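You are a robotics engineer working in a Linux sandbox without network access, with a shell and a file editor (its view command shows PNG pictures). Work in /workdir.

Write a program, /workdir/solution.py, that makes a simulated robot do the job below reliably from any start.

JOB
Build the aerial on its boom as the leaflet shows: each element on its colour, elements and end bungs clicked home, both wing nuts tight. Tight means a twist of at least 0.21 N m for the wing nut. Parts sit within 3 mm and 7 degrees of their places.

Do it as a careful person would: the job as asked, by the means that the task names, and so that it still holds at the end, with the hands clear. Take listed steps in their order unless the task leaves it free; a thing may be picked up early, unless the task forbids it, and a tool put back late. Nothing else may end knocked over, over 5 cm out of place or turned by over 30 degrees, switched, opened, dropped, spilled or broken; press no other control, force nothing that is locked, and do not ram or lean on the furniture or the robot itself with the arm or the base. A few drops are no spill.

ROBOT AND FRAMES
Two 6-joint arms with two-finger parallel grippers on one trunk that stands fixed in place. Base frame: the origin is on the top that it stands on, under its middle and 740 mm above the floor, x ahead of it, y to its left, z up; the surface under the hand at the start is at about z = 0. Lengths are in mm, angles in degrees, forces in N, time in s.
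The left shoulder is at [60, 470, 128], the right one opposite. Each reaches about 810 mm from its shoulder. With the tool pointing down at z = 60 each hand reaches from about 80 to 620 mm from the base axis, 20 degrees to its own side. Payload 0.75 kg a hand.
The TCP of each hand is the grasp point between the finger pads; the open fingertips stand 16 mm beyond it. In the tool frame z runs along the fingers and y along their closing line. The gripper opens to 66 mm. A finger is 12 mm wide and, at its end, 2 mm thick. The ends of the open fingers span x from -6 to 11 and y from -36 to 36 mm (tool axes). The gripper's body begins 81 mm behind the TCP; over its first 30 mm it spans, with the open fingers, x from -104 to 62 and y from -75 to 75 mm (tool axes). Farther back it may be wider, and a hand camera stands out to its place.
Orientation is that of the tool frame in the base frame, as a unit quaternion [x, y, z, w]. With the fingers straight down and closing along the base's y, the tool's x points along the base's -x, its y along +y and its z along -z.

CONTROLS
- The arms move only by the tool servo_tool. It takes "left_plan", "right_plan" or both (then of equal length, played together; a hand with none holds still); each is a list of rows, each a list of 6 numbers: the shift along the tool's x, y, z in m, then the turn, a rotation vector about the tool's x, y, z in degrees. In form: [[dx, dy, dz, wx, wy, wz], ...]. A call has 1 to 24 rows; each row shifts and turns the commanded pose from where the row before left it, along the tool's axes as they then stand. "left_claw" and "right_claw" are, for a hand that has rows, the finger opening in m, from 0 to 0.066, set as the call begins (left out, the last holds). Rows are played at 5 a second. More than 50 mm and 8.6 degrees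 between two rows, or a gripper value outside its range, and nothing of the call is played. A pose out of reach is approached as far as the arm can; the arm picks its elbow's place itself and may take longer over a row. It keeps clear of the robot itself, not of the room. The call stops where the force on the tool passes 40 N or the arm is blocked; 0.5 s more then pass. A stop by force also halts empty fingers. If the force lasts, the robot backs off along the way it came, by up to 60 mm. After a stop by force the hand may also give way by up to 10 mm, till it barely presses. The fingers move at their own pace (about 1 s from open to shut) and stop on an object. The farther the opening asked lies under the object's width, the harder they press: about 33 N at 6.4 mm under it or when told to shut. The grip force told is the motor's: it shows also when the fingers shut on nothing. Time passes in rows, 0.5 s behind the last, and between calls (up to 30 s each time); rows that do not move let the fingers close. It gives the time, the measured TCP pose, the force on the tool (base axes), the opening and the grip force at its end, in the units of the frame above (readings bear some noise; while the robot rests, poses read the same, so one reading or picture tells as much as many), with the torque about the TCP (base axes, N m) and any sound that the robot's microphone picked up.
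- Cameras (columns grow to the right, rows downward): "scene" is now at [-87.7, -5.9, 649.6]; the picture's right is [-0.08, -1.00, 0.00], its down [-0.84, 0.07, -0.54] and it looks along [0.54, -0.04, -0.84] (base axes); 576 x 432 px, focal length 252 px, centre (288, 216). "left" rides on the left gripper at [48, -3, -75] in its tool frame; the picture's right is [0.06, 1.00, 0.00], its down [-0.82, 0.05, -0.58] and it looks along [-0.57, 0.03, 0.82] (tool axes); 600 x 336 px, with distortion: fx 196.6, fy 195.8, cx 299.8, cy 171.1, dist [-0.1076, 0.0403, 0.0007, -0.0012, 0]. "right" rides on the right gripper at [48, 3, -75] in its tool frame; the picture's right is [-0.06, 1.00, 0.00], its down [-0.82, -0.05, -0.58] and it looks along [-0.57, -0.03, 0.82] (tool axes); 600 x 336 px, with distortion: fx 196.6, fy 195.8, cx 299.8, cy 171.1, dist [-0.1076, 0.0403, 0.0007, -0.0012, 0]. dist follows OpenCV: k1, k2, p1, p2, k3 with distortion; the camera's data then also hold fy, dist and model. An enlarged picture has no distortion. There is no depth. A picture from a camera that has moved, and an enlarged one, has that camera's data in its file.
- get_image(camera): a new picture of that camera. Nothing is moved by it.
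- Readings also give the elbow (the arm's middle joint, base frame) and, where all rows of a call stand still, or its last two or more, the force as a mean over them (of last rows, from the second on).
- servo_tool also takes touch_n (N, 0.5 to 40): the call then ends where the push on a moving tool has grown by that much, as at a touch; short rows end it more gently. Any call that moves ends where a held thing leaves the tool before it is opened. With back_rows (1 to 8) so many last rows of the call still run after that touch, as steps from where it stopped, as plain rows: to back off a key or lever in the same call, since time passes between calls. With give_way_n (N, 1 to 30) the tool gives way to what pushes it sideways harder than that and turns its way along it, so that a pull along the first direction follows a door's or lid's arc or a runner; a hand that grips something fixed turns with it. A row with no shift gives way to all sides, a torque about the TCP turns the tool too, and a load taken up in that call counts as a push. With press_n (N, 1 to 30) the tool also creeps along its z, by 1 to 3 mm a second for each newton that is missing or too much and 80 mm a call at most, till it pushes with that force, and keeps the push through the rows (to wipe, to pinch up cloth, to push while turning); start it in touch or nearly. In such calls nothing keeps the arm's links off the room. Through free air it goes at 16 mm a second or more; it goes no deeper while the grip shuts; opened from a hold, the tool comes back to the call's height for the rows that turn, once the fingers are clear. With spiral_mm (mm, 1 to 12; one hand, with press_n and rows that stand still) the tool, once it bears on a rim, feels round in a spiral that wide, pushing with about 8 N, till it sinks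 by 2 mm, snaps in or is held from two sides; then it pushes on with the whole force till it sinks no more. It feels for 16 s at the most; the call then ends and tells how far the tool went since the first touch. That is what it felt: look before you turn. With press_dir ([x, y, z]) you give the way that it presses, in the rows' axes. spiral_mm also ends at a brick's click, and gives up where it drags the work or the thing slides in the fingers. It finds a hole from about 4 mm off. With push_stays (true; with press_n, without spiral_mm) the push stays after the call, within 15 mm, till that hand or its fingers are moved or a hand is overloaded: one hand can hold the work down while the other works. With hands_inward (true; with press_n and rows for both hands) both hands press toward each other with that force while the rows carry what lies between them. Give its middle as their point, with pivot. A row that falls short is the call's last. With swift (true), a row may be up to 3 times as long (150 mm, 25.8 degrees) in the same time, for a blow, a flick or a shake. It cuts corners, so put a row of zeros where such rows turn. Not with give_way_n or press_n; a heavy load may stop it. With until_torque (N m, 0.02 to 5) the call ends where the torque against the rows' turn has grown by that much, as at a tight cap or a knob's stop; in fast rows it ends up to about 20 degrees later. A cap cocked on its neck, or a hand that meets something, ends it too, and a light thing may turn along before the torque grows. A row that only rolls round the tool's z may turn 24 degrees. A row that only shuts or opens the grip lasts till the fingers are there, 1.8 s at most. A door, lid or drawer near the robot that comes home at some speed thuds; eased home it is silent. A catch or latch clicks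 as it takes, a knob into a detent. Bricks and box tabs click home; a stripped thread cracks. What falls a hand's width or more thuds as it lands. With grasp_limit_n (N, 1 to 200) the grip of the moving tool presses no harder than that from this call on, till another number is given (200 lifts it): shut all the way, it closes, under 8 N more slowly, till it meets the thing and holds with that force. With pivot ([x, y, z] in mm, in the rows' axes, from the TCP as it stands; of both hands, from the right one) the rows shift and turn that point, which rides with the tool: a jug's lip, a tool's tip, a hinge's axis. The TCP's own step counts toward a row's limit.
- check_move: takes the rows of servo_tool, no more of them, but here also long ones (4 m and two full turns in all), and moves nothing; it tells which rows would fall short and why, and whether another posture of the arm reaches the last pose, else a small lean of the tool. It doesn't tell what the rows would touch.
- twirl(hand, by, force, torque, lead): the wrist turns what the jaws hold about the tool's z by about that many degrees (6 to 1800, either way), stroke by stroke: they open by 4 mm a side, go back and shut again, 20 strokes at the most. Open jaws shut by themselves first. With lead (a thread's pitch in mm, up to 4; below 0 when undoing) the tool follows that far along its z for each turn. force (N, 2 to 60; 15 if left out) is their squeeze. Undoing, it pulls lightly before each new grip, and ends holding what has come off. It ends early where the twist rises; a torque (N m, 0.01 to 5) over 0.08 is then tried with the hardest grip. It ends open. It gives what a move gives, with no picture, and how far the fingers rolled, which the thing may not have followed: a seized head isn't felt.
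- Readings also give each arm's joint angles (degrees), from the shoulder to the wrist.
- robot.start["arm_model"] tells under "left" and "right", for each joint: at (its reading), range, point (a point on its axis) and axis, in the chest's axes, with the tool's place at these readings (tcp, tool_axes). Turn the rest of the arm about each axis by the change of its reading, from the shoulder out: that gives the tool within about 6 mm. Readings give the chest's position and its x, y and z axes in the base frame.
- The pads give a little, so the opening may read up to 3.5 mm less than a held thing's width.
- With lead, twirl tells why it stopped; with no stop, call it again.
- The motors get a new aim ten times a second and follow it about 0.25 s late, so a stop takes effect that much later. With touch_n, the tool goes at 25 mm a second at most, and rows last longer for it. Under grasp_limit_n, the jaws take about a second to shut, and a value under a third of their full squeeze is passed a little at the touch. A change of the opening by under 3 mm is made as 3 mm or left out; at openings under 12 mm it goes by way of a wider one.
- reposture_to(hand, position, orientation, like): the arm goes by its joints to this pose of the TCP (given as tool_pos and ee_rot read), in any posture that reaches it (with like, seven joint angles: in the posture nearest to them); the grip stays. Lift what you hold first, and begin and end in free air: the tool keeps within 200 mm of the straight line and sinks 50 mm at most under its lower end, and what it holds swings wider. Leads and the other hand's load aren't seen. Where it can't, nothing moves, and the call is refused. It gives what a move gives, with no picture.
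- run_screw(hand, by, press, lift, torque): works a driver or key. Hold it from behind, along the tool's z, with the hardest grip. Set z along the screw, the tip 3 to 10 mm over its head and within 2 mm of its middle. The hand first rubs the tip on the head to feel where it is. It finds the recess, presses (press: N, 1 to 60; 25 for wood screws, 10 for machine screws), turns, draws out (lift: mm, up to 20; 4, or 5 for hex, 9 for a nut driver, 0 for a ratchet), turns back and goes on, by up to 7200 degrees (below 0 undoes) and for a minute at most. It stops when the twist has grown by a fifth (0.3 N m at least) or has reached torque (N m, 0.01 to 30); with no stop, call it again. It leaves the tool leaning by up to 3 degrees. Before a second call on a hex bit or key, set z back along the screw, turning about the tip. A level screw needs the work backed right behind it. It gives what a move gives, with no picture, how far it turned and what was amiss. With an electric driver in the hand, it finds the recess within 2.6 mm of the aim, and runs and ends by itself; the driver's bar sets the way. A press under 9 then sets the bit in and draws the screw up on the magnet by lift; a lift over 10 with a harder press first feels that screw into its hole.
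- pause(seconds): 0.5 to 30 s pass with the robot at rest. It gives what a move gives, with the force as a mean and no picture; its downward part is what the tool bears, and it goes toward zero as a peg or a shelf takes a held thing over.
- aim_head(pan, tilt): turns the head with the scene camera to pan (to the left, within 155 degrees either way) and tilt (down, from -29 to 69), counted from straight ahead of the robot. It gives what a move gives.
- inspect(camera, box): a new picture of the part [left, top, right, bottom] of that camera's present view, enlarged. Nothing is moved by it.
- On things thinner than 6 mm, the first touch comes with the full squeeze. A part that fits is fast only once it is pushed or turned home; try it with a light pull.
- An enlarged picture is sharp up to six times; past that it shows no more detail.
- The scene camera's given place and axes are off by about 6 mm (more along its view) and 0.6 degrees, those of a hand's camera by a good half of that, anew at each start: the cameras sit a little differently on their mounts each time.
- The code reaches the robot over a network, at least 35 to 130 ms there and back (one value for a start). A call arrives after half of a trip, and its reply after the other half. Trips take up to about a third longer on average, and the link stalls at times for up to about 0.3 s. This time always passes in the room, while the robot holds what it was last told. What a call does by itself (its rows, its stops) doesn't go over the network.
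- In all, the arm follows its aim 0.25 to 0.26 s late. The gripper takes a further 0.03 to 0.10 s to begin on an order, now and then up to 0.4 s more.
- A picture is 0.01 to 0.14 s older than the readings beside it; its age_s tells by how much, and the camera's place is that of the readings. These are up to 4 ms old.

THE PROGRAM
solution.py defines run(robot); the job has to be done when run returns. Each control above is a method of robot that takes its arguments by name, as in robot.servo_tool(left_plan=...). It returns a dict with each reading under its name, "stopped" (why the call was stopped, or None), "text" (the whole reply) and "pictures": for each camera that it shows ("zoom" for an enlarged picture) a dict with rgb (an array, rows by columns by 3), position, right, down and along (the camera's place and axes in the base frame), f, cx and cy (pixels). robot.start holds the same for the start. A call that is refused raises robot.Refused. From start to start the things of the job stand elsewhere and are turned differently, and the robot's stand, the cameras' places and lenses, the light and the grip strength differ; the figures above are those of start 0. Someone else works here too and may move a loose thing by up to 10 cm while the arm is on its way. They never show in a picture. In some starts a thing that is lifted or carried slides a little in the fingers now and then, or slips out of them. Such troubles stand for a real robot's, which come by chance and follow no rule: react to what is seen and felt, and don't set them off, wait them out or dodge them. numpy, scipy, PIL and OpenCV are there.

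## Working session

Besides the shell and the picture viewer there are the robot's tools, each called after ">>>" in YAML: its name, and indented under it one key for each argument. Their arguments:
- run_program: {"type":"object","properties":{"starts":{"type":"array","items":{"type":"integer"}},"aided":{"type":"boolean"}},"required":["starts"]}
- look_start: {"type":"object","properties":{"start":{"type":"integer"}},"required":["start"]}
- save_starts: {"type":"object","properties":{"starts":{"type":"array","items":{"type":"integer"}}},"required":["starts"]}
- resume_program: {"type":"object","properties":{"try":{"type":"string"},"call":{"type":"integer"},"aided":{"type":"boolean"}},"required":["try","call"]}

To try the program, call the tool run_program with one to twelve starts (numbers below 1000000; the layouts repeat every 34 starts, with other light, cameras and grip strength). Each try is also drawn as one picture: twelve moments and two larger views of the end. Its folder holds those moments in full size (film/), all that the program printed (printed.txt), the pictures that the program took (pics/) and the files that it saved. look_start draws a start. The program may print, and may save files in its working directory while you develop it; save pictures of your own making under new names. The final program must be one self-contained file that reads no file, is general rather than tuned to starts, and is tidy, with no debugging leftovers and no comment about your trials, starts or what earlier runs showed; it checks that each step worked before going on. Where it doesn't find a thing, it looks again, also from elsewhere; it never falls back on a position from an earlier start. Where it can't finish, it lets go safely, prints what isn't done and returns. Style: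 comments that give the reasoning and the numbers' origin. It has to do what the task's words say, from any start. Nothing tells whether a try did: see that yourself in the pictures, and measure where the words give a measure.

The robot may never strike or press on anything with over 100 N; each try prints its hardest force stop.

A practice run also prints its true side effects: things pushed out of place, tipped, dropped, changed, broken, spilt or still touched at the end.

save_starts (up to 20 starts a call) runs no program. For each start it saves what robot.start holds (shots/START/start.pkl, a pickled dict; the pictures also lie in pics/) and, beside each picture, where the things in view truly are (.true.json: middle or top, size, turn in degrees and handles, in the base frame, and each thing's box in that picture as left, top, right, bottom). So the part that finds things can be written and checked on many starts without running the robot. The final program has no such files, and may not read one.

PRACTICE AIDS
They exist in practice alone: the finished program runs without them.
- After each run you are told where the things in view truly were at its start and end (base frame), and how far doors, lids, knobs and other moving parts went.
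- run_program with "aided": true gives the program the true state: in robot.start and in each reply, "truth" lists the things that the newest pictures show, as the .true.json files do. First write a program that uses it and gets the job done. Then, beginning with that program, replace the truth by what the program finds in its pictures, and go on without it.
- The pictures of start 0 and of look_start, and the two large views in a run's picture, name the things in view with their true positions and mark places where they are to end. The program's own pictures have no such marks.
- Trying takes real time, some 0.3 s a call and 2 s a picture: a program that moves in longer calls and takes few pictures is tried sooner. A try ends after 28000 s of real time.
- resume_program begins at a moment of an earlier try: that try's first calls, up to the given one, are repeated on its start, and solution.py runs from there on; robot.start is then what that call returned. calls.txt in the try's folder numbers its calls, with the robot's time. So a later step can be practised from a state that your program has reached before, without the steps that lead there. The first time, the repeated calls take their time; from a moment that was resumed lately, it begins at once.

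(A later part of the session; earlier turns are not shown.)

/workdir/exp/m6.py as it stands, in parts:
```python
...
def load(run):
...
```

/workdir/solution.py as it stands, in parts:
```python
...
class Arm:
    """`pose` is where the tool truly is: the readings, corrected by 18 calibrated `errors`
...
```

```bash
cd /workdir; cat src/70_bench.py
```

```text
# ---------------------------------------------------------------------------------------------
# The bench: what lies where, and how a hand looks at, takes and carries it
# ---------------------------------------------------------------------------------------------

SEEN = 0.38             # a hand's pictures bear out over 0.45 of a part's edges where it is


def leverage(offset):
    """Turns a small step of a body at one point into its step at a point `offset` from there."""
    lever = np.eye(6)
    lever[:3, 3:] = -np.radians(np.cross(np.eye(3), offset))
    return lever


def local_spread(pose, deviations):
    """Six deviations along and about a pose's own axes, as a covariance in base axes."""
    axes = np.kron(np.eye(2), pose[:3, :3])
    return axes @ np.diag(np.square(deviations)) @ axes.T


def locate_held(view, part, pose):
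    """The fingers centre and square a part, but it may slide or swing between them, and a wing
    nut may rock and spin too. The wider search is made only if the narrower one leaves doubt."""
    tips, rock = view.tool @ shift(*FINGERTIPS - 5 * Z), max(1.5, part.kind.roll / 2)
    spread = local_spread(view.tool, (3, 1, 3, rock, 4, rock))
    fit = refine([view], part.shape, pose, pose, spread, (20, 10, 5, 3))
    slight = [angle * Y for angle in (0, 6, -6, 12, -12, 20, -20)]
    wide = [angle * Y for angle in range(-80, 81, 10)]
    if part.kind.roll:
        slight += [12 * X, -12 * X] + [angle * Z for angle in (12, -12, 24, -24)]
        wide += itertools.product((-12, 0, 12), (-20, 0, 20), (-45, -30, -15, 15, 30, 45))
    for swings, reach in ((slight, 9), (wide, 22)):
        other = locate([view], part.shape, [tips @ turn(*swing) @ inv(tips) @ pose
                                            for swing in swings], (1.5, reach), spread, keep=6)
        if beats(other, fit, 0.05 + apart(pose, other.pose)[1] / 300):
            fit = other
        distance, angle = apart(pose, fit.pose)
        if fit.support > 0.6 and distance < 3 and angle < 4:
            break
    return fit


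class Bench:
    def __init__(self, robot):
        self.robot, self.things = robot, all_things()
        self.arms, self.head = [Arm(robot, side) for side in ("left", "right")], Head(robot)
        self.parts = [thing for thing in self.things.values() if thing.home]
        self.boom, self.cradle = self.things["boom"], self.things["cradle"]
        self.stand = joined([(self.boom.shape, np.eye(4)), (self.cradle.shape, np.eye(4))])

    def obstacles(self, *but, **options):
        but += tuple(arm.held for arm in self.arms)
        return Obstacles([thing for thing in self.things.values() if thing not in but], **options)

    def on_top(self, tip):
        """The topmost part on the stud with this tip, which can be taken off unless it is a nut."""
        stack = [part for part in self.parts
                 if part.on_stud and part.seat is not None and part.home.tip == tip]
        return [part for part in stack[-1:] if "nut" not in part.name]

    def other(self, arm):
        return self.arms[arm is self.arms[0]]

    # --- moving about ---

    def way_to(self, arm, goal, margins=(18, 10, 4), opening=0):
        """Joint angles that go up, over and down to `goal`, no higher than they must: what slips
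        then falls less. Near the leaflet, the turning is done nearer to the robot."""
        obstacles, start = self.obstacles(), arm.pose
        opening = max(arm.opening, opening)

        def over(pose, height):
            """The pose at a height, drawn toward the shoulder if it is out of reach there."""
            inward = (arm.shoulder - pose)[:3, 3] * (1, 1, 0)
            for share in np.arange(0, 0.3, 0.02):
                via = raised(shift(*share * inward) @ pose, max(0, height - pose[2, 3]))
                if leeway(arm.joints_for(via)) > -2:
                    break
            return via

        def free(path, margin):
            if leeway(np.array(path)).min() < -4:
                return False
            halfway = [(a + b) / 2 for a, b in zip(path, path[1:])]
            for tool in map(arm.pose_at, path + halfway):
                if not (obstacles.arm_clear(arm, tool, opening, margin, margin, strict=False)
                        and (arm.held is None
                             or obstacles.clear(arm.held.shape, tool @ arm.grip, margin, margin))):
                    return False
            return True

        for margin, back, height in itertools.product(margins, (0, 70, 140), range(60, 341, 35)):
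            stops = [over(pose, height) for pose in (start, shift(-back) @ start,
                                                     shift(-back) @ goal, goal)]
            ends = arm.joints_for(np.array(stops))
            if np.isfinite(ends).all():
                across = [ends[0]] + [joints for a, b in zip(ends, ends[1:]) if (a != b).any()
                                      for joints in arm.sweep(a, b)]
                rise, fall = arm.line(start, stops[0]), arm.line(stops[-1], goal)
                if free(across, margin) and free(rise[1:] + [ends[0]], 0.5) and free(fall, 0.5):
                    return rise + across[1:] + fall
        return None

    def travel(self, arm, goal, **options):
        path = self.way_to(arm, goal, opening=options.get("opening", 0))
        if path is None:
            raise Trouble("no clear way for the %s hand" % arm.side)
        arm.run_path(path, **options)

    def park(self, arm):
        """Out of the other arm's way and of the scene camera's view."""
        parked = shift(250, 470 * arm.sign, 300) @ DOWN
        if apart(arm.pose, parked)[0] > 40:
            self.travel(arm, parked)

    def call_on(self, arm):
        self.park(self.other(arm))
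        arm.note(self.robot.pause(seconds=0.5))

    # --- looking with a hand ---

    def hide_behind(self, view, arm, *but):
        """Tells a view what may stand in front of the things it is to find."""
        view.blockers = [(Shape(finger_solids(arm.opening)), view.tool, 1.5)]
        for thing in self.things.values():
            pose = view.tool @ arm.grip if thing is arm.held else thing.pose
            if thing not in but and pose is not None:
                distance = thing.shape.distance(carry(inv(pose), [view.eye, view.tool[:3, 3]]))
                if distance.min() < 150:
                    view.blockers.append((thing.shape, pose, 1.5 if thing.seat is None else 0.5))

    def calibrate(self, arm):
        """Finds the arm's errors from views of the boom, which stays the frame of reference.

        One wrist joint is usually off by 3 to 5 degrees and the shoulder by up to 10 mm; once
        these are known, the readings hold to about 1 mm and 0.3 degrees."""
        stiffness = np.diag(1 / np.square([1, 1, 1, 3, 3, 3,            # the joints' zeros
                                           9, 9, 4, .4, .4, .1,         # the shoulder's frame
                                           1, 1, 1, .3, .3, .3]))       # the tool's frame
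        stand = self.stand

        def rates(joints):
            pose = arm.pose_at(joints)
            return np.array([gap(pose, arm.pose_at(joints, arm.errors + 0.01 * step)) / 0.01
                             for step in np.eye(18)]).T

        def measure(view, search):
            """The tool's true pose as this view tells it, and the weight of that."""
            view.tool = arm.pose_at(view.joints)
            view.frame = view.tool @ arm.mount
            self.hide_behind(view, arm, self.boom, self.cradle)
            about = shift(*view.tool[:3, 3])
            if search:
                fit = locate([view], stand, [about @ turn(z=yaw) @ inv(about) @ self.boom.pose
                                             for yaw in np.arange(-6, 6.1, 1.5)],
                             20, (10, 10, 10, 3, 3, 3))
            else:
                fit = refine([view], stand, self.boom.pose, self.boom.pose, (4, 4, 4, 1, 1, 1))
            if not search: debug_view(view, [(stand, fit.pose)], 'calib %.2f' % fit.support) #DBG
            lever = leverage(carry(fit.pose, stand.middle) - about[:3, 3])
            scatter = np.linalg.inv(lever.T @ fit.weight @ lever + 1e-6 * np.eye(6))
            weight = np.linalg.inv(scatter + np.diag([.4, .4, .4, .15, .15, .15]) ** 2)
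            return (view.joints, self.boom.pose @ inv(fit.pose) @ view.tool,
                    weight * (fit.support > 0.4))

        def solve(sightings):
            for round_ in range(6):
                normal, pull = stiffness.copy(), -stiffness @ arm.errors
                for joints, tool, weight in sightings:
                    miss, rate = gap(arm.pose_at(joints), tool), rates(joints)
                    weight = weight / (1 + (round_ > 0) * miss @ weight @ miss / 15)
                    normal += rate.T @ weight @ rate
                    pull += rate.T @ weight @ miss
                arm.errors = arm.errors + np.linalg.solve(normal, pull)

        self.call_on(arm)
        obstacles, stations = self.obstacles(), []
        for x, yaw, lean in itertools.product(range(-220, 221, 55), range(0, 360, 45),
                                              (0, 35, -35)):
            tool = self.boom.pose @ shift(x, 0, BOOM_TOP) @ turn(z=yaw) @ DOWN @ turn(y=lean)
            tool = tool @ shift(-15, 0, -85)
            joints = arm.joints_for(tool)
            if leeway(joints) > 8 and obstacles.arm_clear(arm, tool, 66, 25, 70):
                stations.append((tool, rates(joints) / np.array([[1, 1, 1, .3, .3, .3]]).T))
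        known, views, sightings = stiffness.copy(), [], []
        for count in range(7):
            # Each next station is the one that tells most about what is still unknown.
            stations.sort(key=lambda s: -np.linalg.slogdet(known + s[1].T @ s[1])[1])
            for tool, rate in stations:
                path = self.way_to(arm, tool, margins=(22,))
                if path is not None:
                    break
            else:
                raise Trouble("the %s hand can't get over the boom" % arm.side)
            known += rate.T @ rate
            arm.run_path(path)
            if count == 0:
                arm.calibrate_mount()
            views.append(arm.picture([130, 10, 470, 200]))
            sightings.append(measure(views[-1], True))
            solve(sightings)
        sightings = [measure(view, False) for view in views]
        solve(sightings)
        print('calib', arm.side, arm.errors, [gap(arm.pose_at(j), t).round(1) for j, t, w in sightings], [bool(w.any()) for j,t,w in sightings]) #DBG
        if sum(weight.any() for _, _, weight in sightings) < 4:
            raise Trouble("the %s hand can't make out the boom" % arm.side)

    def spot(self, arm, part, reach=12.0):
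        """Finds a part on the table in this hand's picture and keeps its pose, or gives False."""
        low, high = np.maximum(part.shape.low, -45), np.minimum(part.shape.high, 90)
        view = arm.picture_of(carry(part.pose, box(*zip(low - reach, high + reach))))
        self.hide_behind(view, arm, part)
        fit = locate([view], part.shape, [part.pose], reach, part.spread)
        if fit.support < 0.6:
            other = recognise(view, part, carry(part.pose, part.kind.core.mean(0)), reach)
            fit = other if beats(other, fit, 0.2) else fit
        debug_view(view, [(part.shape, fit.pose)], 'spot %s %.2f' % (part.name, fit.support)); print('  spot', part.name, round(fit.support, 2), gap(part.pose, part.kind.nearest(fit.pose, part.pose))) #DBG
        if fit.support > SEEN:
            part.pose = part.kind.nearest(fit.pose, part.pose)
        return fit.support > SEEN

    def check_grip(self, arm):
        """Finds the held part in the fingers; False if it can't be made out. In a shadow, chance
        edges behind it may fit as well as it does, so a wide swing has to show more clearly."""
        part = arm.held
        if arm.empty:
            raise Trouble("the %s has slipped out" % part.name)
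        view = arm.picture_of(carry(arm.pose, box(70, 70, (-25, 45))))
        self.hide_behind(view, arm, part)
        fit = locate_held(view, part, view.tool @ arm.grip)
        debug_view(view, [(part.shape, fit.pose)], 'grip %s %.2f' % (part.name, fit.support)); print('  grip', part.name, round(fit.support, 2), gap(arm.grip, inv(view.tool) @ fit.pose), arm.opening) #DBG
        seen = fit.support > (SEEN if apart(view.tool @ arm.grip, fit.pose)[1] < 15 else 0.5)
        if seen:
            arm.grip = inv(view.tool) @ fit.pose
        return seen

    # --- taking and putting down ---

    def take(self, move, part):
        arm, hold = move.arm, move.hold
        part.pose, way = move.taken, hold.tool
        part.tries[arm, id(hold)] += 1
        self.call_on(arm)
        self.travel(arm, part.pose @ way @ shift(z=-LOOK_BACK), opening=hold.width + PLAY)
        for back in (20, 0):
            if not self.spot(arm, part, 18 if back else 4):
                part.lose(mirage=True)
                raise Trouble("the %s is not where it was" % part.name)
            moved, turned = apart(move.taken, part.pose)
            if moved > 25 or turned > 12 + part.kind.roll:
                raise Trouble("the %s lies otherwise than it seemed" % part.name)
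            goal = raised(part.pose @ way, headroom(part.pose @ way, arm.opening)) @ shift(z=-back)
            arm.move(goal, 8.0)
            arm.settle(goal, 1.5 if back else 0.8, 3.0 if back else 1.0)
        arm.open_to(hold.width - 4 if move.drag else 0)
        print('  closed', arm.opening, hold.width, gap(goal, arm.pose)) #DBG
        if not hold.width - 5 < arm.opening < hold.width + 3:
            arm.open_to(hold.width + PLAY)
            arm.move(arm.pose @ shift(z=-LOOK_BACK))
            raise Trouble("the fingers missed the %s" % part.name)
        arm.held, arm.grip, arm.width = part, inv(way), arm.opening

    def lift(self, arm):
        tool, part, obstacles = arm.pose, arm.held, self.obstacles()
        way = obstacles.way_out(arm, tool, arm.width, obstacles.ways_out(part))
        if way is None:
            self.let_go(arm)
            raise Trouble("the %s is hemmed in" % part.name)
        arm.run_path([arm.joints_for(motion @ tool) for motion in way])
        part.tries.clear()
        part.mirages, part.fallen = [], False
        self.check_grip(arm)

    def drag(self, arm, way):
        """Slowly, so that the hand keeps its height. A part that slips out on the way has still
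        come part of it."""
        tool, part, start = arm.pose, arm.held, arm.held.pose
        stops = [tool] + [motion @ tool for motion in way]
        arm.follow([joints for pair in zip(stops, stops[1:]) for joints in arm.line(*pair, 2.0)])
        print('  dragged', gap(stops[-1], arm.pose), arm.opening, arm.reply['stopped']) #DBG
        arm.relieve()
        self.let_go(arm)
        if not self.spot(arm, part, 18):
            part.lose()
        elif apart(start, part.pose)[0] > 4:
            part.tries.clear()

    def let_go(self, arm, back=LOOK_BACK):
        part, arm.held = arm.held, None
        part.pose = arm.pose @ arm.grip
        arm.open_to(arm.opening + 10)
        arm.move(arm.pose @ shift(z=-back), 10.0)

    def put_down(self, arm, place):
        part = arm.held
        self.travel(arm, raised(place, 45) @ inv(arm.grip))
        self.check_grip(arm)
        tool = place @ inv(arm.grip)
        tool = raised(tool, max(1.0, headroom(tool, arm.opening + 10)))
        arm.move(tool, 8.0)
        arm.settle(tool, 2.0, 1.2, strict=False)
        self.let_go(arm)
        part.pose = place
        self.spot(arm, part)
```

```bash
cd /workdir; cat src/65_survey.py; ls runs/064* -d; cat runs/064_start30/printed.txt; cat runs/064_start30/calls.txt
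```

```text
# ---------------------------------------------------------------------------------------------
# Searching: patches of colour tell where a part may be, its edges whether and how it lies there
# ---------------------------------------------------------------------------------------------

# log(red / green) and log(blue / green), less those of the table. Taken so, they stay within
# 0.1 whatever the light and the camera, except that glare takes them up to 40% toward grey.
HUES = {"table": (0, 0), "grey": (-0.15, 0.17), "yellow": (0.03, -0.85), "orange": (0.39, -0.47),
        "red": (0.87, 0.08), "green": (-0.8, -0.34), "blue": (-0.52, 0.73)}
HUE_OF = {"brass": "yellow", "steel": "grey", "white": "grey", "black": "grey"}
# What the arms can reach of the table, in patches that each make a picture of 1 mm a pixel.
PATCHES = [box(xs, ys, (0, 20)) for xs in ((-40, 310), (270, 700))
           for ys in ((-740, -300), (-340, 120), (80, 540))]
TABLE_GRID = np.array(list(itertools.product(range(0, 701, 10), range(-620, 461, 10), [0.0])))


def paint_masks(view):
    """For each paint, which pixels have it."""
    logs = np.log(cv2.GaussianBlur(view.rgb.astype(np.float32), (0, 0), 1) + 8)
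    tones = np.dstack([logs[..., 0] - logs[..., 1], logs[..., 2] - logs[..., 1], logs.mean(2)])
    columns, rows = view.project(TABLE_GRID[view.shows(TABLE_GRID)]).astype(int).T
    tones -= np.median(tones[rows, columns], 0) if len(rows) else tones     # no table, no hues
    hues = np.array(list(HUES.values()), np.float32)
    paled = np.vstack([hues[:2], 0.7 * hues[2:] + 0.3 * hues[1]])
    nearest = np.argmin([((tones[..., :2] - hue) ** 2).sum(2) for hue in (*hues, *paled)], 0)
    masks = {hue: nearest % len(hues) == k for k, hue in enumerate(HUES)}
    masks.update({paint: masks[hue] for paint, hue in HUE_OF.items()})
    masks.update(white=masks["grey"] & (tones[..., 2] > 0.1),
                 black=masks["grey"] & (tones[..., 2] < -0.4))
    return {paint: mask.astype(np.float32) for paint, mask in masks.items()}


def patches_of(views, paint, height=10.0):
    """Places where a paint fills most of a square of 11 mm amid the table, the fullest first."""
    found = []
    for view in views:
        view.masks = view.masks or paint_masks(view)
        side = max(3, round(11 * view.scale(view.on_plane(view.size / 2, height))))
        full = cv2.GaussianBlur(cv2.blur(view.masks[paint], (side, side)), (0, 0), side / 3)
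        amid = cv2.blur(view.masks["table"], (7 * side, 7 * side)) > 0.25
        peak = full >= cv2.dilate(full, np.ones((2 * side, 2 * side)))
        rows, columns = np.nonzero(peak & amid & (full > 0.35))
        points = view.on_plane(np.column_stack([columns, rows]), height)
        shown = view.shows(points, border=side)
        found += zip(full[rows, columns][shown], points[shown])
    kept = []
    for _, point in sorted(found, key=lambda patch: -patch[0]):
        within = any(((point > patch.min(0)) & (point < patch.max(0)))[:2].all()
                     for patch in PATCHES)
        if (within and ROBOT_FEET.distance(np.array([(*point[:2], 5)]))[0] > 0
                and all(np.linalg.norm(point - other) > 14 for other in kept)):
            kept.append(point)
    return kept


def painted_share(views, part, pose):
    """How much of the part's main solid, were it at this pose, has the hue it should have.

    None if less than half of it would be in sight."""
    points, paint, samples = carry(pose, part.kind.core), part.shape.paints[0], []
    for view in views:
        view.masks = view.masks or paint_masks(view)
        columns, rows = view.project(points[view.shows(points)]).astype(int).T
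        samples.append(view.masks[HUE_OF.get(paint, paint)][rows, columns])
    samples = max(samples, key=len)
    return samples.mean() if len(samples) > len(points) / 2 else None


def recognise(view, part, point, reach=5):
    """Tries a part in every way it can rest, with its main solid where a patch was seen."""
    kind, guesses = part.kind, []
    step = np.clip(np.degrees(7 / kind.shape.radius), 4, 15)      # 7 mm at its ends
    for rest in part.rests:
        span = 360 / (len(kind.alike) if abs(rest[2, 2]) > 0.9 else 1)
        for yaw in np.arange(0, span, step):
            pose = turn(z=yaw) @ rest
            body = carry(pose, kind.core.mean(0))
            at = view.on_plane(view.project(point), body[2])
            guesses.append(shift(*at - body) @ pose)
    reach += 0.4 * np.ptp(kind.core, axis=0).max()
    fit = locate([view], part.shape, guesses, reach, part.spread, keep=8 + len(guesses) // 100,
                 restarts=0)
    # With its turn known, a second look sorts out the near ties between parallel edges.
    again = locate([view], part.shape, [fit.pose if part.fallen else laid_flat(fit.pose, kind)], 14,
                   part.spread, restarts=2 * (fit.support > 0.25))
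    return best([fit, again])


def laid_flat(pose, kind=None):
    """The nearest pose that rests on the table."""
    rests = [np.eye(4)] if kind is None else [r @ way for r in kind.rests for way in kind.alike]
    rest = max(rests, key=lambda rest: rest[2, :3] @ pose[2, :3])
    about = pose[:3, :3] @ rest[:3, :3].T
    flat = turn(z=np.degrees(np.arctan2(about[1, 0] - about[0, 1],
                                        about[0, 0] + about[1, 1]))) @ rest
    middle = np.zeros(3) if kind is None else kind.shape.middle
    return shift(*(carry(pose, middle) - carry(flat, middle))[:2]) @ flat


class Head:
    """The scene camera. `error` is how it sits on its mount, which the boom shows."""

    def __init__(self, robot):
        self.robot, self.error, self.lens = robot, np.eye(4), None

    def aim(self, pan, tilt):
        self.robot.aim_head(pan=pan, tilt=tilt)
        self.lens = self.robot.get_image(camera="scene")["pictures"]["scene"]

    def picture_of(self, points):
        box = framing(self.lens, View(self.lens).frame @ self.error, points)
        view = View(self.robot.inspect(camera="scene", box=box)["pictures"]["zoom"])
        view.frame = view.frame @ self.error
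        view.blockers = [(ROBOT_FEET, np.eye(4), 0.0)]
        return view


def find_boom(head, views, stand):
    """The pose of the boom in its cradle, found by the row of its bands."""
    colours = ("red", "yellow", "green", "blue")
    rows = []
    for points in itertools.product(*(patches_of(views, c, 41.0)[:5] for c in colours)):
        run = points[-1] - points[0]
        pose = shift(*points[0][:2]) @ turn(z=np.degrees(np.arctan2(run[1], run[0])))
        pose = pose @ shift(-BANDS["red"])
        misses = carry(pose, [(BANDS[c], 0, 41) for c in colours]) - points
        rows.append((np.linalg.norm(misses, axis=1).max(), pose))
    miss, pose = min(rows, key=lambda row: row[0], default=(np.inf, None))
    if miss > 15:
        return None
    view = head.picture_of(carry(pose, box(540, 120, (0, 90))))
    # The boom lies anywhere on the table; the camera is off by 6 mm and 0.6 degrees.
    lever = leverage(carry(pose, stand.middle) - view.eye)
    spread = (lever @ np.diag(np.square((6, 6, 8, .6, .6, .6))) @ lever.T
              + np.diag(np.square((10, 10, 0, 0, 0, 3))))
    guesses = [pose @ shift(70) @ turn(z=yaw) @ shift(-70) for yaw in np.arange(-4, 4.1, 1)]
    fit = locate([view], stand, guesses, 10, spread)
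    debug_view(view, [(stand, fit.pose)], 'stand %.2f' % fit.support); print('stand', fit.support, gap(laid_flat(fit.pose), fit.pose)) #DBG
    if fit.support < 0.35:
        return None
    correction = inv(view.frame) @ laid_flat(fit.pose) @ inv(fit.pose) @ view.frame
    head.error = head.error @ correction
    for other in views:
        other.frame = other.frame @ correction
    return laid_flat(fit.pose)


def find_leaflet(head, leaflet):
    """The leaflet is where its front would be white all along its foot, with table round that."""
    view = head.picture_of(box((380, 760), (-450, 350), (0, 280)))
    masks = paint_masks(view)
    poses = np.array([shift(x, y) @ turn(z=yaw) for x in range(440, 761, 10)
                      for y in range(-400, 301, 14) for yaw in range(-30, 31, 3)])
    score = 0
    for paint, inset in (("white", 12), ("table", -12)):
        rim = [(y, inset) for y in range(-195, 196, 30)]
        rim += [(s * (210 - inset), z) for s in SIDES for z in range(15, 76, 15)]
        rim = np.array([(96 * (z / 265 - 1), y, z, 1) for y, z in rim])
        pixels = view.project((poses[:, :3] @ rim.T).transpose(0, 2, 1))
        columns, rows = np.clip(pixels, 0, view.size - 1).astype(int).T
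        score = score + cv2.GaussianBlur(masks[paint], (0, 0), 3)[rows, columns].mean(0) / 2
    pose = poses[np.argmax(score)]
    fit = refine([view], leaflet.shape, pose, pose, (8, 8, 1, .2, .2, 2), (12, 6, 3))
    debug_view(view, [(leaflet.shape, fit.pose)], 'leaflet %.2f' % fit.support); print('leaflet', round(score.max(), 2), round(fit.support, 2), fit.pose[:2, 3], gap(pose, fit.pose)) #DBG
    return laid_flat(fit.pose) if score.max() > 0.7 else None


def search(camera, views, wanted, others):
    """Looks for the `wanted` parts among the patches that `others` don't account for."""
    known = [(thing.shape, thing.pose) for thing in others if thing.pose is not None]

    def accounted_for(point):
        return any(shape.hides(carry(inv(pose), [point]), carry(inv(pose), views[0].eye), 4.0)[0]
                   for shape, pose in known)

    def on_table(point, radius):
        """Whether there is table all round; the clutter beyond its edge has shapes of any kind."""
        round_it = ring(point * (1, 1, 0), UP, radius, 32)
        round_it = round_it[[not accounted_for(other) for other in round_it]]
        view = max(views, key=lambda view: view.shows(round_it).sum())
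        columns, rows = view.project(round_it[view.shows(round_it)]).astype(int).T
        return view.masks["table"][rows, columns].sum() >= 0.6 * len(rows)

    # A bit of a large part can look like a small one, and a bung like a wing nut.
    for part in sorted(wanted, key=lambda part: ("nut" in part.name, -part.shape.radius)):
        likeliest, top_score = None, 0.36       # true fits score over 0.45, chance ones under 0.3
        points = patches_of(views, part.shape.paints[0])
        if part.last_seen is not None:          # what is moved or dropped doesn't go far
            points.sort(key=lambda point: np.linalg.norm(point - part.last_seen))
        for point in points:
            if (accounted_for(point) or part.shape.radius < 40 and not on_table(point, 36)
                    or part.fallen and np.linalg.norm((point - part.last_seen)[:2]) > 220
                    or any(np.linalg.norm(point - other) < 20 for other in part.mirages)):
                continue
            size = 2 * min(part.shape.radius + 15, 110)
            view = camera.picture_of(point + box(size, size, (-10, part.shape.high[2])))
            view.blockers += [(shape, pose, 1.5) for shape, pose in known]
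            fit = recognise(view, part, point)
            score = fit.support * (painted_share([view], part, fit.pose) or 0)
            debug_view(view, [(part.shape, fit.pose)], '%s %.2f %.2f' % (part.name, fit.support, score)); print('  search', part.name, point[:2].round(), round(fit.support, 2), round(score, 2)) #DBG
            if score > top_score:
                likeliest, top_score = fit.pose, score
            if score > (0.45 if part.fallen else 0.55):
                break
        if likeliest is None:
            continue
        known.append((part.shape, likeliest))
        part.pose = likeliest
        if not part.fallen:                     # the table tells the depth better than the picture
            pixel = views[0].project(part.middle)
            part.pose = laid_flat(likeliest, part.kind)
            part.pose = shift(*views[0].on_plane(pixel, part.middle[2]) - part.middle) @ part.pose
runs/064_start20
runs/064_start21
runs/064_start22
runs/064_start23
runs/064_start24
runs/064_start25
runs/064_start26
runs/064_start27
runs/064_start28
runs/064_start29
runs/064_start30
runs/064_start31
numpy/linalg/_linalg.py:2431: RuntimeWarning: invalid value encountered in det
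  r = _umath_linalg.det(a, signature=signature)
Stopped: SVD did not converge
Not done: first bung, second bung, red element, yellow element, green element, blue element, white element, dipole, block, cover, reflector, first nut, second nut
1 7.8 s servo_tool
2 8.8 s pause
3 9.9 s pause
4 15.3 s servo_tool
5 16.7 s servo_tool
```

```bash
cd /workdir; ls shots/30 shots/29 shots/22; cat > /tmp/a.py <<'E'
import pickle,sys,numpy as np
sys.path.insert(0,'/workdir')
import solution as S
for n in (30,29,22):
    st=pickle.load(open(f'shots/{n}/start.pkl','rb'))
    print(n,{k:v for k,v in st.items() if k not in('pictures','arm_model','text')})
    class R: start=st
    for side in('left','right'):
        a=S.Arm(R,side); print(side,a.joints,a.bias,a.nominal.round(2))
E
python3 /tmp/a.py; cat runs/064_start22/printed.txt; cat runs/064_start29/printed.txt | head -20
```

```text
shots/22:
pics
start.pkl

shots/29:
pics
start.pkl

shots/30:
pics
start.pkl
30 {'stopped': None, 'time': 0.0, 'left_tool_pos': [311.2, 170.1, 243.6], 'left_ee_rot': [0.0, 1.0, 0.004, -0.003], 'left_wrist_force': [-0.5, 0.9, 0.1], 'left_torque': [0.0, 0.02, 0.01], 'left_gripper_width': 66.1, 'left_gripper_force': 0.0, 'left_joint angles': [50.1, 6.7, 0.0, 78.6, 0.0, 95.2, 50.0], 'left_elbow': [121.0, 398.0, 418.9], 'right_tool_pos': [351.6, -44.6, 241.2], 'right_ee_rot': [0.0, 1.0, -0.006, -0.004], 'right_wrist_force': [-0.2, -1.1, -1.0], 'right_torque': [0.05, -0.04, 0.02], 'right_gripper_width': 66.1, 'right_gripper_force': 0.1, 'right_joint angles': [55.5, 46.1, 0.0, 14.4, 0.0, 120.3, 55.5], 'right_elbow': [206.1, -257.8, 292.9], 'chest position': [-0.1, -0.1, 128.0], 'chest axes': [[1.0, 0.0, 0.0], [0.0, 1.0, 0.0], [0.0, 0.0, 1.0]], 'head pan, tilt': [-12.9, 60.1]}
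left [-5.02578622e+01  6.69713655e+00  7.86528298e+01  2.88293238e-02
  9.52222663e+01 -5.02553816e+01] [ 1.04898318  0.80135577 -0.13894153] [[ 6.00e-02 -8.20e-01 -5.70e-01  4.80e+01]
 [ 1.00e+00  5.00e-02  3.00e-02 -2.90e+00]
 [ 0.00e+00 -5.80e-01  8.20e-01 -7.47e+01]
 [ 0.00e+00  0.00e+00  0.00e+00  1.00e+00]]
right [55.51191206         nan         nan         nan         nan         nan] [-1.10103435 -0.60155152  0.04141345] [[-6.00e-02 -8.20e-01 -5.70e-01  4.80e+01]
 [ 1.00e+00 -5.00e-02 -3.00e-02  2.90e+00]
 [-0.00e+00 -5.80e-01  8.20e-01 -7.47e+01]
 [ 0.00e+00  0.00e+00  0.00e+00  1.00e+00]]
29 {'stopped': None, 'time': 0.0, 'left_tool_pos': [339.1, 102.5, 242.2], 'left_ee_rot': [0.001, 1.0, 0.005, -0.003], 'left_wrist_force': [0.2, -0.2, -1.0], 'left_torque': [0.01, 0.01, -0.02], 'left_gripper_width': 66.0, 'left_gripper_force': 0.1, 'left_joint angles': [52.8, 22.5, 0.0, 56.0, 0.0, 102.2, 52.6], 'left_elbow': [163.0, 335.0, 381.8], 'right_tool_pos': [278.7, -219.2, 314.4], 'right_ee_rot': [0.0, 1.0, -0.004, -0.003], 'right_wrist_force': [0.5, -0.5, -0.6], 'right_torque': [0.02, -0.01, 0.02], 'right_gripper_width': 66.0, 'right_gripper_force': 0.2, 'right_joint angles': [48.9, -2.5, 0.0, 76.2, 0.0, 106.8, 48.9], 'right_elbow': [90.1, -435.0, 430.0], 'chest position': [0.1, 0.1, 128.1], 'chest axes': [[1.0, -0.0002, 0.0], [0.0002, 1.0, 0.0], [0.0, 0.0, 1.0]], 'head pan, tilt': [-18.9, 63.2]}
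left [-5.27165888e+01  2.27901239e+01  5.55910131e+01  7.59499614e-02
  1.02282889e+02 -5.25862698e+01] [-1.35748949  0.44728545 -0.1455911 ] [[ 6.00e-02 -8.20e-01 -5.70e-01  4.80e+01]
 [ 1.00e+00  5.00e-02  4.00e-02 -2.90e+00]
 [-0.00e+00 -5.70e-01  8.20e-01 -7.47e+01]
 [ 0.00e+00  0.00e+00  0.00e+00  1.00e+00]]
right [ 4.91163314e+01 -2.71826973e+00  7.65888551e+01 -4.18700659e-02
  1.06700958e+02  4.91044989e+01] [1.64898318 0.29864423 0.16105847] [[-6.00e-02 -8.20e-01 -5.70e-01  4.80e+01]
 [ 1.00e+00 -5.00e-02 -3.00e-02  2.90e+00]
 [-0.00e+00 -5.80e-01  8.20e-01 -7.47e+01]
 [ 0.00e+00  0.00e+00  0.00e+00  1.00e+00]]
22 {'stopped': None, 'time': 0.0, 'left_tool_pos': [313.0, 166.5, 242.7], 'left_ee_rot': [0.0, 1.0, 0.004, -0.004], 'left_wrist_force': [-0.1, -0.2, 0.0], 'left_torque': [0.03, -0.01, 0.0], 'left_gripper_width': 66.1, 'left_gripper_force': 0.1, 'left_joint angles': [50.2, 7.5, 0.0, 77.7, 0.0, 95.4, 50.1], 'left_elbow': [123.1, 395.0, 418.0], 'right_tool_pos': [333.8, -118.8, 242.3], 'right_ee_rot': [0.0, 1.0, -0.005, -0.004], 'right_wrist_force': [0.6, 0.7, 0.1], 'right_torque': [-0.01, 0.02, 0.02], 'right_gripper_width': 66.1, 'right_gripper_force': 0.0, 'right_joint angles': [52.1, 18.6, 0.0, 62.1, 0.1, 100.1, 52.0], 'right_elbow': [152.9, -349.9, 393.0], 'chest position': [-0.0, 0.2, 128.0], 'chest axes': [[1.0, -0.0002, 0.0], [0.0002, 1.0, 0.0], [0.0, 0.0, 1.0]], 'head pan, tilt': [0.7, 51.8]}
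left [-5.01760317e+01  7.70573721e+00  7.74517686e+01 -5.87479256e-02
  9.54880691e+01 -5.01813208e+01] [-0.40097597  0.70097597 -0.34399219] [[ 6.00e-02 -8.20e-01 -5.80e-01  4.80e+01]
 [ 1.00e+00  5.00e-02  3.00e-02 -2.90e+00]
 [-0.00e+00 -5.80e-01  8.20e-01 -7.47e+01]
 [ 0.00e+00  0.00e+00  0.00e+00  1.00e+00]]
right [5.22052364e+01 1.85329346e+01 6.22175271e+01 1.12474021e-02
 9.99831885e+01 5.22071153e+01] [ 0.89899544 -0.7512557   0.1488603 ] [[-6.00e-02 -8.20e-01 -5.70e-01  4.80e+01]
 [ 1.00e+00 -5.00e-02 -3.00e-02  2.90e+00]
 [-0.00e+00 -5.80e-01  8.20e-01 -7.47e+01]
 [ 0.00e+00  0.00e+00  0.00e+00  1.00e+00]]
Trying again: the fingers missed the second nut
Trying again: out of reach
Trying again: out of reach
Trying again: out of reach
Trying again: out of reach
Trying again: out of reach
Trying again: out of reach
Trying again: out of reach
Trying again: out of reach
Trying again: out of reach
Stopped: the second nut can't be fitted
While clearing away: out of reach
Not done: second nut
Trying again: the yellow element is not to be found
Trying again: the yellow element is not to be found
Trying again: the yellow element is not to be found
Trying again: the yellow element is not to be found
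Trying again: the yellow element is not to be found
Trying again: the yellow element is not to be found
Trying again: the yellow element is not to be found
Trying again: the yellow element is not to be found
Trying again: the yellow element is not to be found
Trying again: the yellow element is not to be found
Stopped: the yellow element can't be fitted
Not done: yellow element, green element, blue element, white element, dipole, block, cover, reflector, first nut, second nut
```

```bash
cd /workdir; cat src/60_plan.py
```

```text
# ---------------------------------------------------------------------------------------------
# Planning: keeping clear of things, and the chain of holds that brings a part to its place
# ---------------------------------------------------------------------------------------------

LOOK_BACK = 45.0        # a part is looked at from this far back along the fingers
PLAY = 14.0             # the fingers open this much wider than what they take

# The robot's own feet and the post of its head, from the scene picture.
ROBOT_FEET = Shape([(rod((0, 0, 0), (0, 0, 30), 48), "black"),
                    (rod((0, 0, 0), (-60, 0, 400), 36), "black")]
                   + [(solid, "black") for y in (470, -470) for solid in (
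                       rod((60, y, 0), (60, y, 10), 103), rod((60, y, 0), (60, y, 165), 85),
                       box((-150, 60), (y - 60, y + 60), (0, 80)))])
FEET_CLOUD = ROBOT_FEET.cloud(8.0)


def headroom(tool, opening):
    """How far a hand has to be raised from this pose to stay 1 mm above the table."""
    return max(0.0, 1.0 - carry(tool, hand_shape(round(opening)).corners)[:, 2].min())


class Obstacles:
    """The surfaces of some things and of the robot, from a height up, as points."""

    def __init__(self, things, above=-99.0, robot=FEET_CLOUD):
        clouds = [carry(thing.pose, thing.kind.cloud) for thing in things if thing.pose is not None]
        points = np.vstack(clouds + [robot])
        points = points[points[:, 2] > above]
        self.points, self.tree = points[np.argsort(points[:, 1])], cKDTree(points)

    def room(self, shape, pose, enough):
        """How far a shape is from the nearest of them, as far as `enough`."""
        corners = carry(pose, shape.corners)
        low, high = corners.min(0) - enough, corners.max(0) + enough
        near = self.points[slice(*np.searchsorted(self.points[:, 1], (low[1], high[1])))]
        near = carry(inv(pose), near[((near > low) & (near < high)).all(1)])
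        near = near[((near > shape.low - enough) & (near < shape.high + enough)).all(1)]
        return shape.distance(near).min(initial=enough)

    def clear(self, shape, pose, margin, floor=0.0):
        """Whether a shape keeps `margin` from all of them, and stays over the height `floor`."""
        return (carry(pose, shape.corners)[:, 2].min() >= floor
                and self.room(shape, pose, margin + 0.1) >= margin)

    def arm_clear(self, arm, tool, opening, margin, floor=0.0, strict=True):
        """The same for a hand and its forearm, which is taken as 45 mm in radius."""
        joints = arm.joints_for(tool)
        if strict and leeway(joints) < 0:
            return False
        hand = hand_shape(round(opening))
        if not (self.clear(hand, tool, margin, floor)
                and SHOULDERS.clear(hand, tool, margin, floor)):
            return False
        elbow = carry(arm.shoulder @ turn(z=joints[0]) @ turn(y=joints[1]), UPPER_ARM)
        wrist = carry(tool, (0, 0, -WRIST_TO_TCP))
        return self.tree.query(np.linspace(wrist, elbow, 8)[:6])[0].min() > 45 + margin

    def can_take(self, arm, tool, hold, margin):
        """Whether the open hand can come in along its fingers to this pose, and rise from it
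        without passing the wrist's singularity."""
        rise = np.array([raised(tool @ shift(z=-back), height)
                         for back in (0, LOOK_BACK) for height in (20, 45, 70)])
        if (arm.joints_for(rise)[:, 4] < JOINT_LOW[4] - 3).any():
            return False
        return all(self.arm_clear(arm, tool @ shift(z=-back), hold.width + PLAY, margin, -3.0)
                   for back in (0, 15, 30, LOOK_BACK))

    def ways_out(self, part, lifting=True):
        """The ways to lift a part, the shortest first: straight up, or first sideways from under
        the boom. Without `lifting` they end on the table, 30 mm clear of everything."""
        def room(motion):
            return self.room(part.shape, motion @ part.pose, 31)

        def step(x=0.0, y=0.0, z=0.0, yaw=0.0):
            return np.array([x, y, z, 0, 0, yaw])

        def ways(low):
            margin = min(2, room(shift(z=low)) - 0.5)
            asides = [step(*carry(turn(z=angle), reach * X)[:2], low, yaw)
                      for reach in range(0, 181, 20) for angle in range(0, 360 if reach else 1, 20)
                      for yaw in (0, 30, -30, 60, -60)]
            for aside in sorted(asides, key=lambda step: np.linalg.norm(step * (1, 1, 0, 0, 0, 3))):
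                moved = aside[:2].any() or aside[5]
                rise = motions(part, aside, aside + step(z=60 - low)) if lifting else []
                if (all(room(motion) >= (5 if moved else margin) for motion in rise)
                        and (lifting or room(motions(part, aside, aside)[0]) > 30)):
                    slide = motions(part, step(z=low), aside)
                    if all(room(motion) >= margin for motion in slide):
                        yield [shift(z=low)] + slide + rise

        if not lifting:
            return ways(2)
        # Raised by 8 mm, a rod that lay on the cradle's rail is midway between it and the boom.
        # Fingers that reach under the boom may have no room for that.
        roomy = max((8, 4), key=lambda z: min(room(shift(z=z)), 3))
        return itertools.chain(*(itertools.islice(ways(low), 40) for low in (roomy, 2)))

    def way_out(self, arm, tool, opening, ways):
        """The first of these ways on which the arm is clear too, or None."""
        return next((way for way in ways if all(self.arm_clear(arm, motion @ tool, opening, 1, -9)
                                                for motion in way[::-1])), None)


# The robot keeps its hands farther from its shoulders than these are thick, as check_move tells.
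SHOULDERS = Obstacles([], robot=Shape([(rod((60, y, 95), (60, y, 165), 116), "")
                                       for y in (470, -470)]).cloud(8.0))


def motions(part, start, end):
    """The motions, 8 mm or 4 degrees apart, between two steps of a part about its middle."""
    middle = shift(*part.middle)
    count = int(max(np.linalg.norm((end - start)[:3]) / 8, abs(end - start)[5] / 4)) + 1
    return [nudge(middle, step) @ inv(middle) for step in np.linspace(start, end, count + 1)[1:]]


Move = collections.namedtuple("Move", "arm hold taken put drag", defaults=(None,))


class Route:
    """Finds the next move of a part: the arm, the hold, the part's pose as that hold sees it,
    where on the table to put it down again (None if it can be mounted straight away), and the
    way there if it is dragged.

    For a part that is put aside, `later` also has what will be in the way when its turn comes."""

    def __init__(self, arms, part, obstacles, margin, later=None):
        self.part, self.obstacles, self.margin, self.later = part, obstacles, margin, later
        self.grips = list(itertools.product(arms, part.kind.holds))
        self.around, self.ways = later or obstacles, obstacles.ways_out(part)
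        self.places, self.known = None, {}

    def lay_out(self, goal, rests):
        """Places to put the part down, well inside the table's edges, the handiest first."""
        grid = np.array(list(itertools.product(range(110, 501, 30), range(-500, 401, 30), [10.0])))
        room = self.around.tree.query(grid)[0]
        cost = (np.linalg.norm(grid - self.part.middle, axis=1)
                + 0.5 * np.linalg.norm(grid - goal[:3, 3], axis=1) - 4 * np.minimum(room, 90))
        turned = np.array([turn(z=yaw) @ rest for yaw in range(0, 360, 30) for rest in rests])
        spots = [shift(*grid[k, :2]) for k in np.argsort(cost) if room[k] > 35]
        self.places, self.known = (np.array(spots)[:, None] @ turned).reshape(-1, 4, 4), {}

    def reach(self, number):
        """For each place, and each way round of the part, whether this grip is handy there."""
        if number not in self.known:
            arm, hold = self.grips[number]
            tools = self.places[:, None] @ (np.array(self.part.kind.alike) @ hold.tool)
            handy = tools[..., 2, 2] < -0.6
            handy[handy] = leeway(arm.joints_for(tools[handy])) > 10
            self.known[number] = handy
        return self.known[number]

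    def pose_for(self, number, k):
        """The part's pose at place k as this grip sees it; None if something is in the way."""
        arm, hold = self.grips[number]
        for way in np.flatnonzero(self.reach(number)[k]):
            pose = self.places[k] @ self.part.kind.alike[way]
            if self.around.can_take(arm, pose @ hold.tool, hold, self.margin + 4):
                return pose
            self.reach(number)[k, way] = False
        return None

    def meeting(self, number, onward):
        """Where this grip can put the part down for one of the grips `onward` to take it."""
        shape = self.part.shape
        # A tall part has to leave room for what is carried past it, too.
        margin = 45 if shape.high[2] > 40 and self.later else 15
        either = np.any([self.reach(other).any(1) for other in onward], 0)
        for k in np.flatnonzero(self.reach(number).any(1) & either)[:600]:
            if all(self.around.clear(shape, raised(self.places[k], z), margin, -1)
                   for z in (0, 20, 40)):
                pose = self.pose_for(number, k)
                if pose is not None and any(self.pose_for(o, k) is not None for o in onward):
                    return pose
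        return None

    def takings(self, pose, margin, dragging=False):
        """The grips that can take the part at this pose, the least strained first. One that has
        failed twice is passed over."""
        found = []
        for (number, (arm, hold)), way in itertools.product(enumerate(self.grips),
                                                           self.part.kind.alike):
            tool = pose @ way @ hold.tool
            if (tool[2, 2] < -0.6 and (hold.use == "drag") == dragging
                    and self.part.tries[arm, id(hold)] < 2):
                lift = headroom(tool, hold.width + PLAY)
                if lift < 2.5 and self.obstacles.can_take(arm, raised(tool, lift), hold, margin):
                    ease = min(leeway(arm.joints_for(tool)), 25) - 100 * (hold.use == "free")
                    found.append((20 * lift - ease, number, pose @ way))
        return [taking[1:] for taking in sorted(found, key=lambda taking: taking[0])]

    def liftable(self, number, pose):
        arm, hold = self.grips[number]
        self.ways, ways = itertools.tee(self.ways)
        return self.obstacles.way_out(arm, pose @ hold.tool, hold.width, ways) is not None

    def next_move(self, goal, can_mount):
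        """Searches back from the grips that can mount the part, one putting-down at a time."""
        takings = self.takings(self.part.pose, self.margin)
        onward = [number for number, (arm, hold) in enumerate(self.grips)
                  if hold.use == "mount" and can_mount(arm, inv(hold.tool))]
        for number, pose in takings:
            if number in onward and not self.later and self.liftable(number, pose):
                return Move(*self.grips[number], pose, None)
        self.lay_out(goal, self.part.kind.lays)
        reached = set(onward)
        while takings and onward:
            for number, pose in takings:
                put = self.meeting(number, onward)
                if put is not None and self.liftable(number, pose):
                    return Move(*self.grips[number], pose, put)
            onward = [number for number, (_, hold) in enumerate(self.grips)
                      if hold.use in ("mount", "move") and number not in reached
                      and self.meeting(number, onward) is not None]
            reached.update(onward)
        return self.drag() if reached and self.margin < 3 else None

    def drag(self):
        """A move along the table, to where a hand has ample room to take the part."""
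        ways = itertools.islice(self.obstacles.ways_out(self.part, lifting=False), 150)
        onward = (way for way in ways if self.takings(way[-1] @ self.part.pose, 12))
        for number, pose in self.takings(self.part.pose, self.margin, dragging=True):
            (arm, hold), (onward, ways) = self.grips[number], itertools.tee(onward)
            way = self.obstacles.way_out(arm, pose @ hold.tool, hold.width,
                                         itertools.islice(ways, 20))
            if way is not None:
                return Move(arm, hold, pose, way[-1] @ pose, way)
        return None

    def place_for_held(self, arm):
        """Where the held part can be laid on a face, or else just be lowered as it hangs."""
        kind, held = self.part.kind, len(self.grips)
        onward = [number for number, (_, hold) in enumerate(self.grips)
                  if hold.use in ("mount", "move")]
        self.grips.append((arm, Hold(inv(arm.grip), arm.width, "move")))
        self.lay_out(self.part.pose, kind.lays)
        place = self.meeting(held, onward)
        if place is None:
            hanging = kind.on_table(DOWN @ arm.grip)
            lift = headroom(hanging @ inv(arm.grip), arm.width + PLAY)
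            self.lay_out(self.part.pose, [raised(hanging, lift)])
            place = self.meeting(held, [held])
        return place
```

```bash
cd /workdir; tail -75 runs/064_start22/calls.txt | head -50; ls runs/064_start22/pics | tail -12; ls runs/064_start22; cat shots/22/pics/*scene*.true.json | python3 -c "
import json,sys
d=json.load(sys.stdin)
for t in (d if isinstance(d,list) else d.get('things',d)): print(t)" | cut -c1-250
```

```text
1283 2441.8 s servo_tool
1284 2442.9 s pause
1285 2443.9 s pause
1286 2445.0 s pause
1287 2446.9 s servo_tool
1288 2448.0 s pause
1289 2449.1 s pause
1290 2450.1 s pause
1291 2451.9 s servo_tool
1292 2454.0 s servo_tool
1293 2455.4 s servo_tool
1294 2456.8 s servo_tool
1295 2458.2 s servo_tool
1296 2460.1 s servo_tool
1297 2460.2 s inspect
1298 2466.2 s servo_tool
1299 2467.9 s servo_tool
1300 2468.0 s inspect
1301 2471.5 s inspect
1302 2471.6 s inspect
1303 2471.7 s inspect
1304 2471.8 s inspect
1305 2471.8 s inspect
1306 2471.9 s inspect
1307 2472.7 s inspect
1308 2476.2 s pause
1309 2481.7 s servo_tool
1310 2484.5 s servo_tool
1311 2484.5 s inspect
1312 2486.6 s servo_tool
1313 2487.9 s servo_tool
1314 2488.0 s inspect
1315 2490.1 s servo_tool
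1316 2491.6 s servo_tool
1317 2493.0 s servo_tool
1318 2494.3 s servo_tool
1319 2495.7 s servo_tool
1320 2497.1 s servo_tool
1321 2498.5 s servo_tool
1322 2499.8 s servo_tool
1323 2502.2 s servo_tool
1324 2504.6 s servo_tool
1325 2506.2 s servo_tool
1326 2507.2 s pause
1327 2508.3 s pause
1328 2510.4 s servo_tool
1329 2511.6 s pause
1330 2512.7 s pause
1331 2514.8 s servo_tool
1332 2515.9 s pause
982_zoom.json
982_zoom.png
986_zoom.json
986_zoom.png
989_zoom.json
989_zoom.png
995_zoom.json
995_zoom.png
997_zoom.json
997_zoom.png
998_zoom.json
998_zoom.png
calls.txt
film
film.png
pics
printed.txt
solution.py
{'name': 'loop dipole', 'centre': [418.0, 441.0, 9.0], 'size': [44.0, 229.0, 18.0], 'yaw': -119.0, 'tilt': 0, 'foot_top_z': [0.0, 18.0], 'box': [124, 196, 181, 245]}
{'name': 'brass matching block', 'centre': [508.0, -33.0, 9.0], 'size': [26.0, 26.0, 17.0], 'yaw': -170.0, 'tilt': 0, 'foot_top_z': [0.0, 17.0], 'box': [295, 194, 304, 204]}
{'name': 'orange rain cover', 'centre': [242.0, -176.0, 11.0], 'size': [41.0, 41.0, 22.0], 'yaw': -41.0, 'tilt': 0, 'foot_top_z': [0.0, 22.0], 'box': [342, 258, 364, 280]}
{'name': 'three-rod reflector', 'centre': [472.0, 204.0, 42.0], 'size': [68.0, 250.0, 84.0], 'yaw': -4.0, 'tilt': 0, 'foot_top_z': [0.0, 84.0], 'box': [194, 184, 268, 216]}
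{'name': 'red element', 'centre': [185.0, -358.0, 9.0], 'size': [18.0, 176.0, 24.0], 'yaw': 89.0, 'tilt': 90, 'foot_top_z': [0.0, 18.0], 'box': [411, 259, 433, 324]}
{'name': 'yellow element', 'centre': [504.0, -479.0, 9.0], 'size': [18.0, 164.0, 24.0], 'yaw': 73.0, 'tilt': 90, 'foot_top_z': [0.0, 18.0], 'box': [425, 183, 434, 219]}
{'name': 'green element', 'centre': [568.0, -326.0, 9.0], 'size': [18.0, 152.0, 24.0], 'yaw': -129.0, 'tilt': 90, 'foot_top_z': [0.0, 18.0], 'box': [371, 176, 393, 201]}
{'name': 'blue element', 'centre': [420.0, -192.0, 10.0], 'size': [18.0, 140.0, 24.0], 'yaw': -39.0, 'tilt': 90, 'foot_top_z': [-3.0, 22.0], 'box': [339, 207, 362, 234]}
{'name': 'white element', 'centre': [431.0, -16.0, 9.0], 'size': [18.0, 128.0, 24.0], 'yaw': 153.0, 'tilt': 90, 'foot_top_z': [0.0, 18.0], 'box': [276, 210, 303, 221]}
{'name': 'wing nut', 'centre': [244.0, -53.0, 7.0], 'size': [33.0, 14.0, 18.0], 'yaw': -147.0, 'tilt': 90, 'foot_top_z': [0.0, 14.0], 'box': [303, 265, 313, 275]}
{'name': 'wing nut', 'centre': [529.0, -118.0, 7.0], 'size': [33.0, 14.0, 18.0], 'yaw': 98.0, 'tilt': 90, 'foot_top_z': [0.0, 14.0], 'box': [319, 193, 328, 198]}
{'name': 'black end bung', 'centre': [259.0, 129.0, 12.0], 'size': [17.0, 17.0, 24.0], 'yaw': -83.0, 'tilt': 180, 'foot_top_z': [0.0, 24.0], 'box': [242, 259, 248, 267]}
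{'name': 'black end bung', 'centre': [258.0, 38.0, 12.0], 'size': [17.0, 17.0, 24.0], 'yaw': -129.0, 'tilt': 180, 'foot_top_z': [0.0, 24.0], 'box': [273, 259, 281, 268]}
{'name': 'aerial boom', 'centre': [378.0, -10.0, 56.0], 'size': [480.0, 15.0, 53.0], 'yaw': -90.0, 'tilt': 0, 'foot_top_z': [30.0, 83.0], 'box': [214, 214, 373, 228]}
{'name': 'leaflet', 'centre': [679.0, 18.0, 133.0], 'size': [420.0, 193.0, 265.0], 'yaw': -89.0, 'tilt': 0, 'foot_top_z': [0.0, 265.0], 'box': [220, 93, 350, 185]}
```

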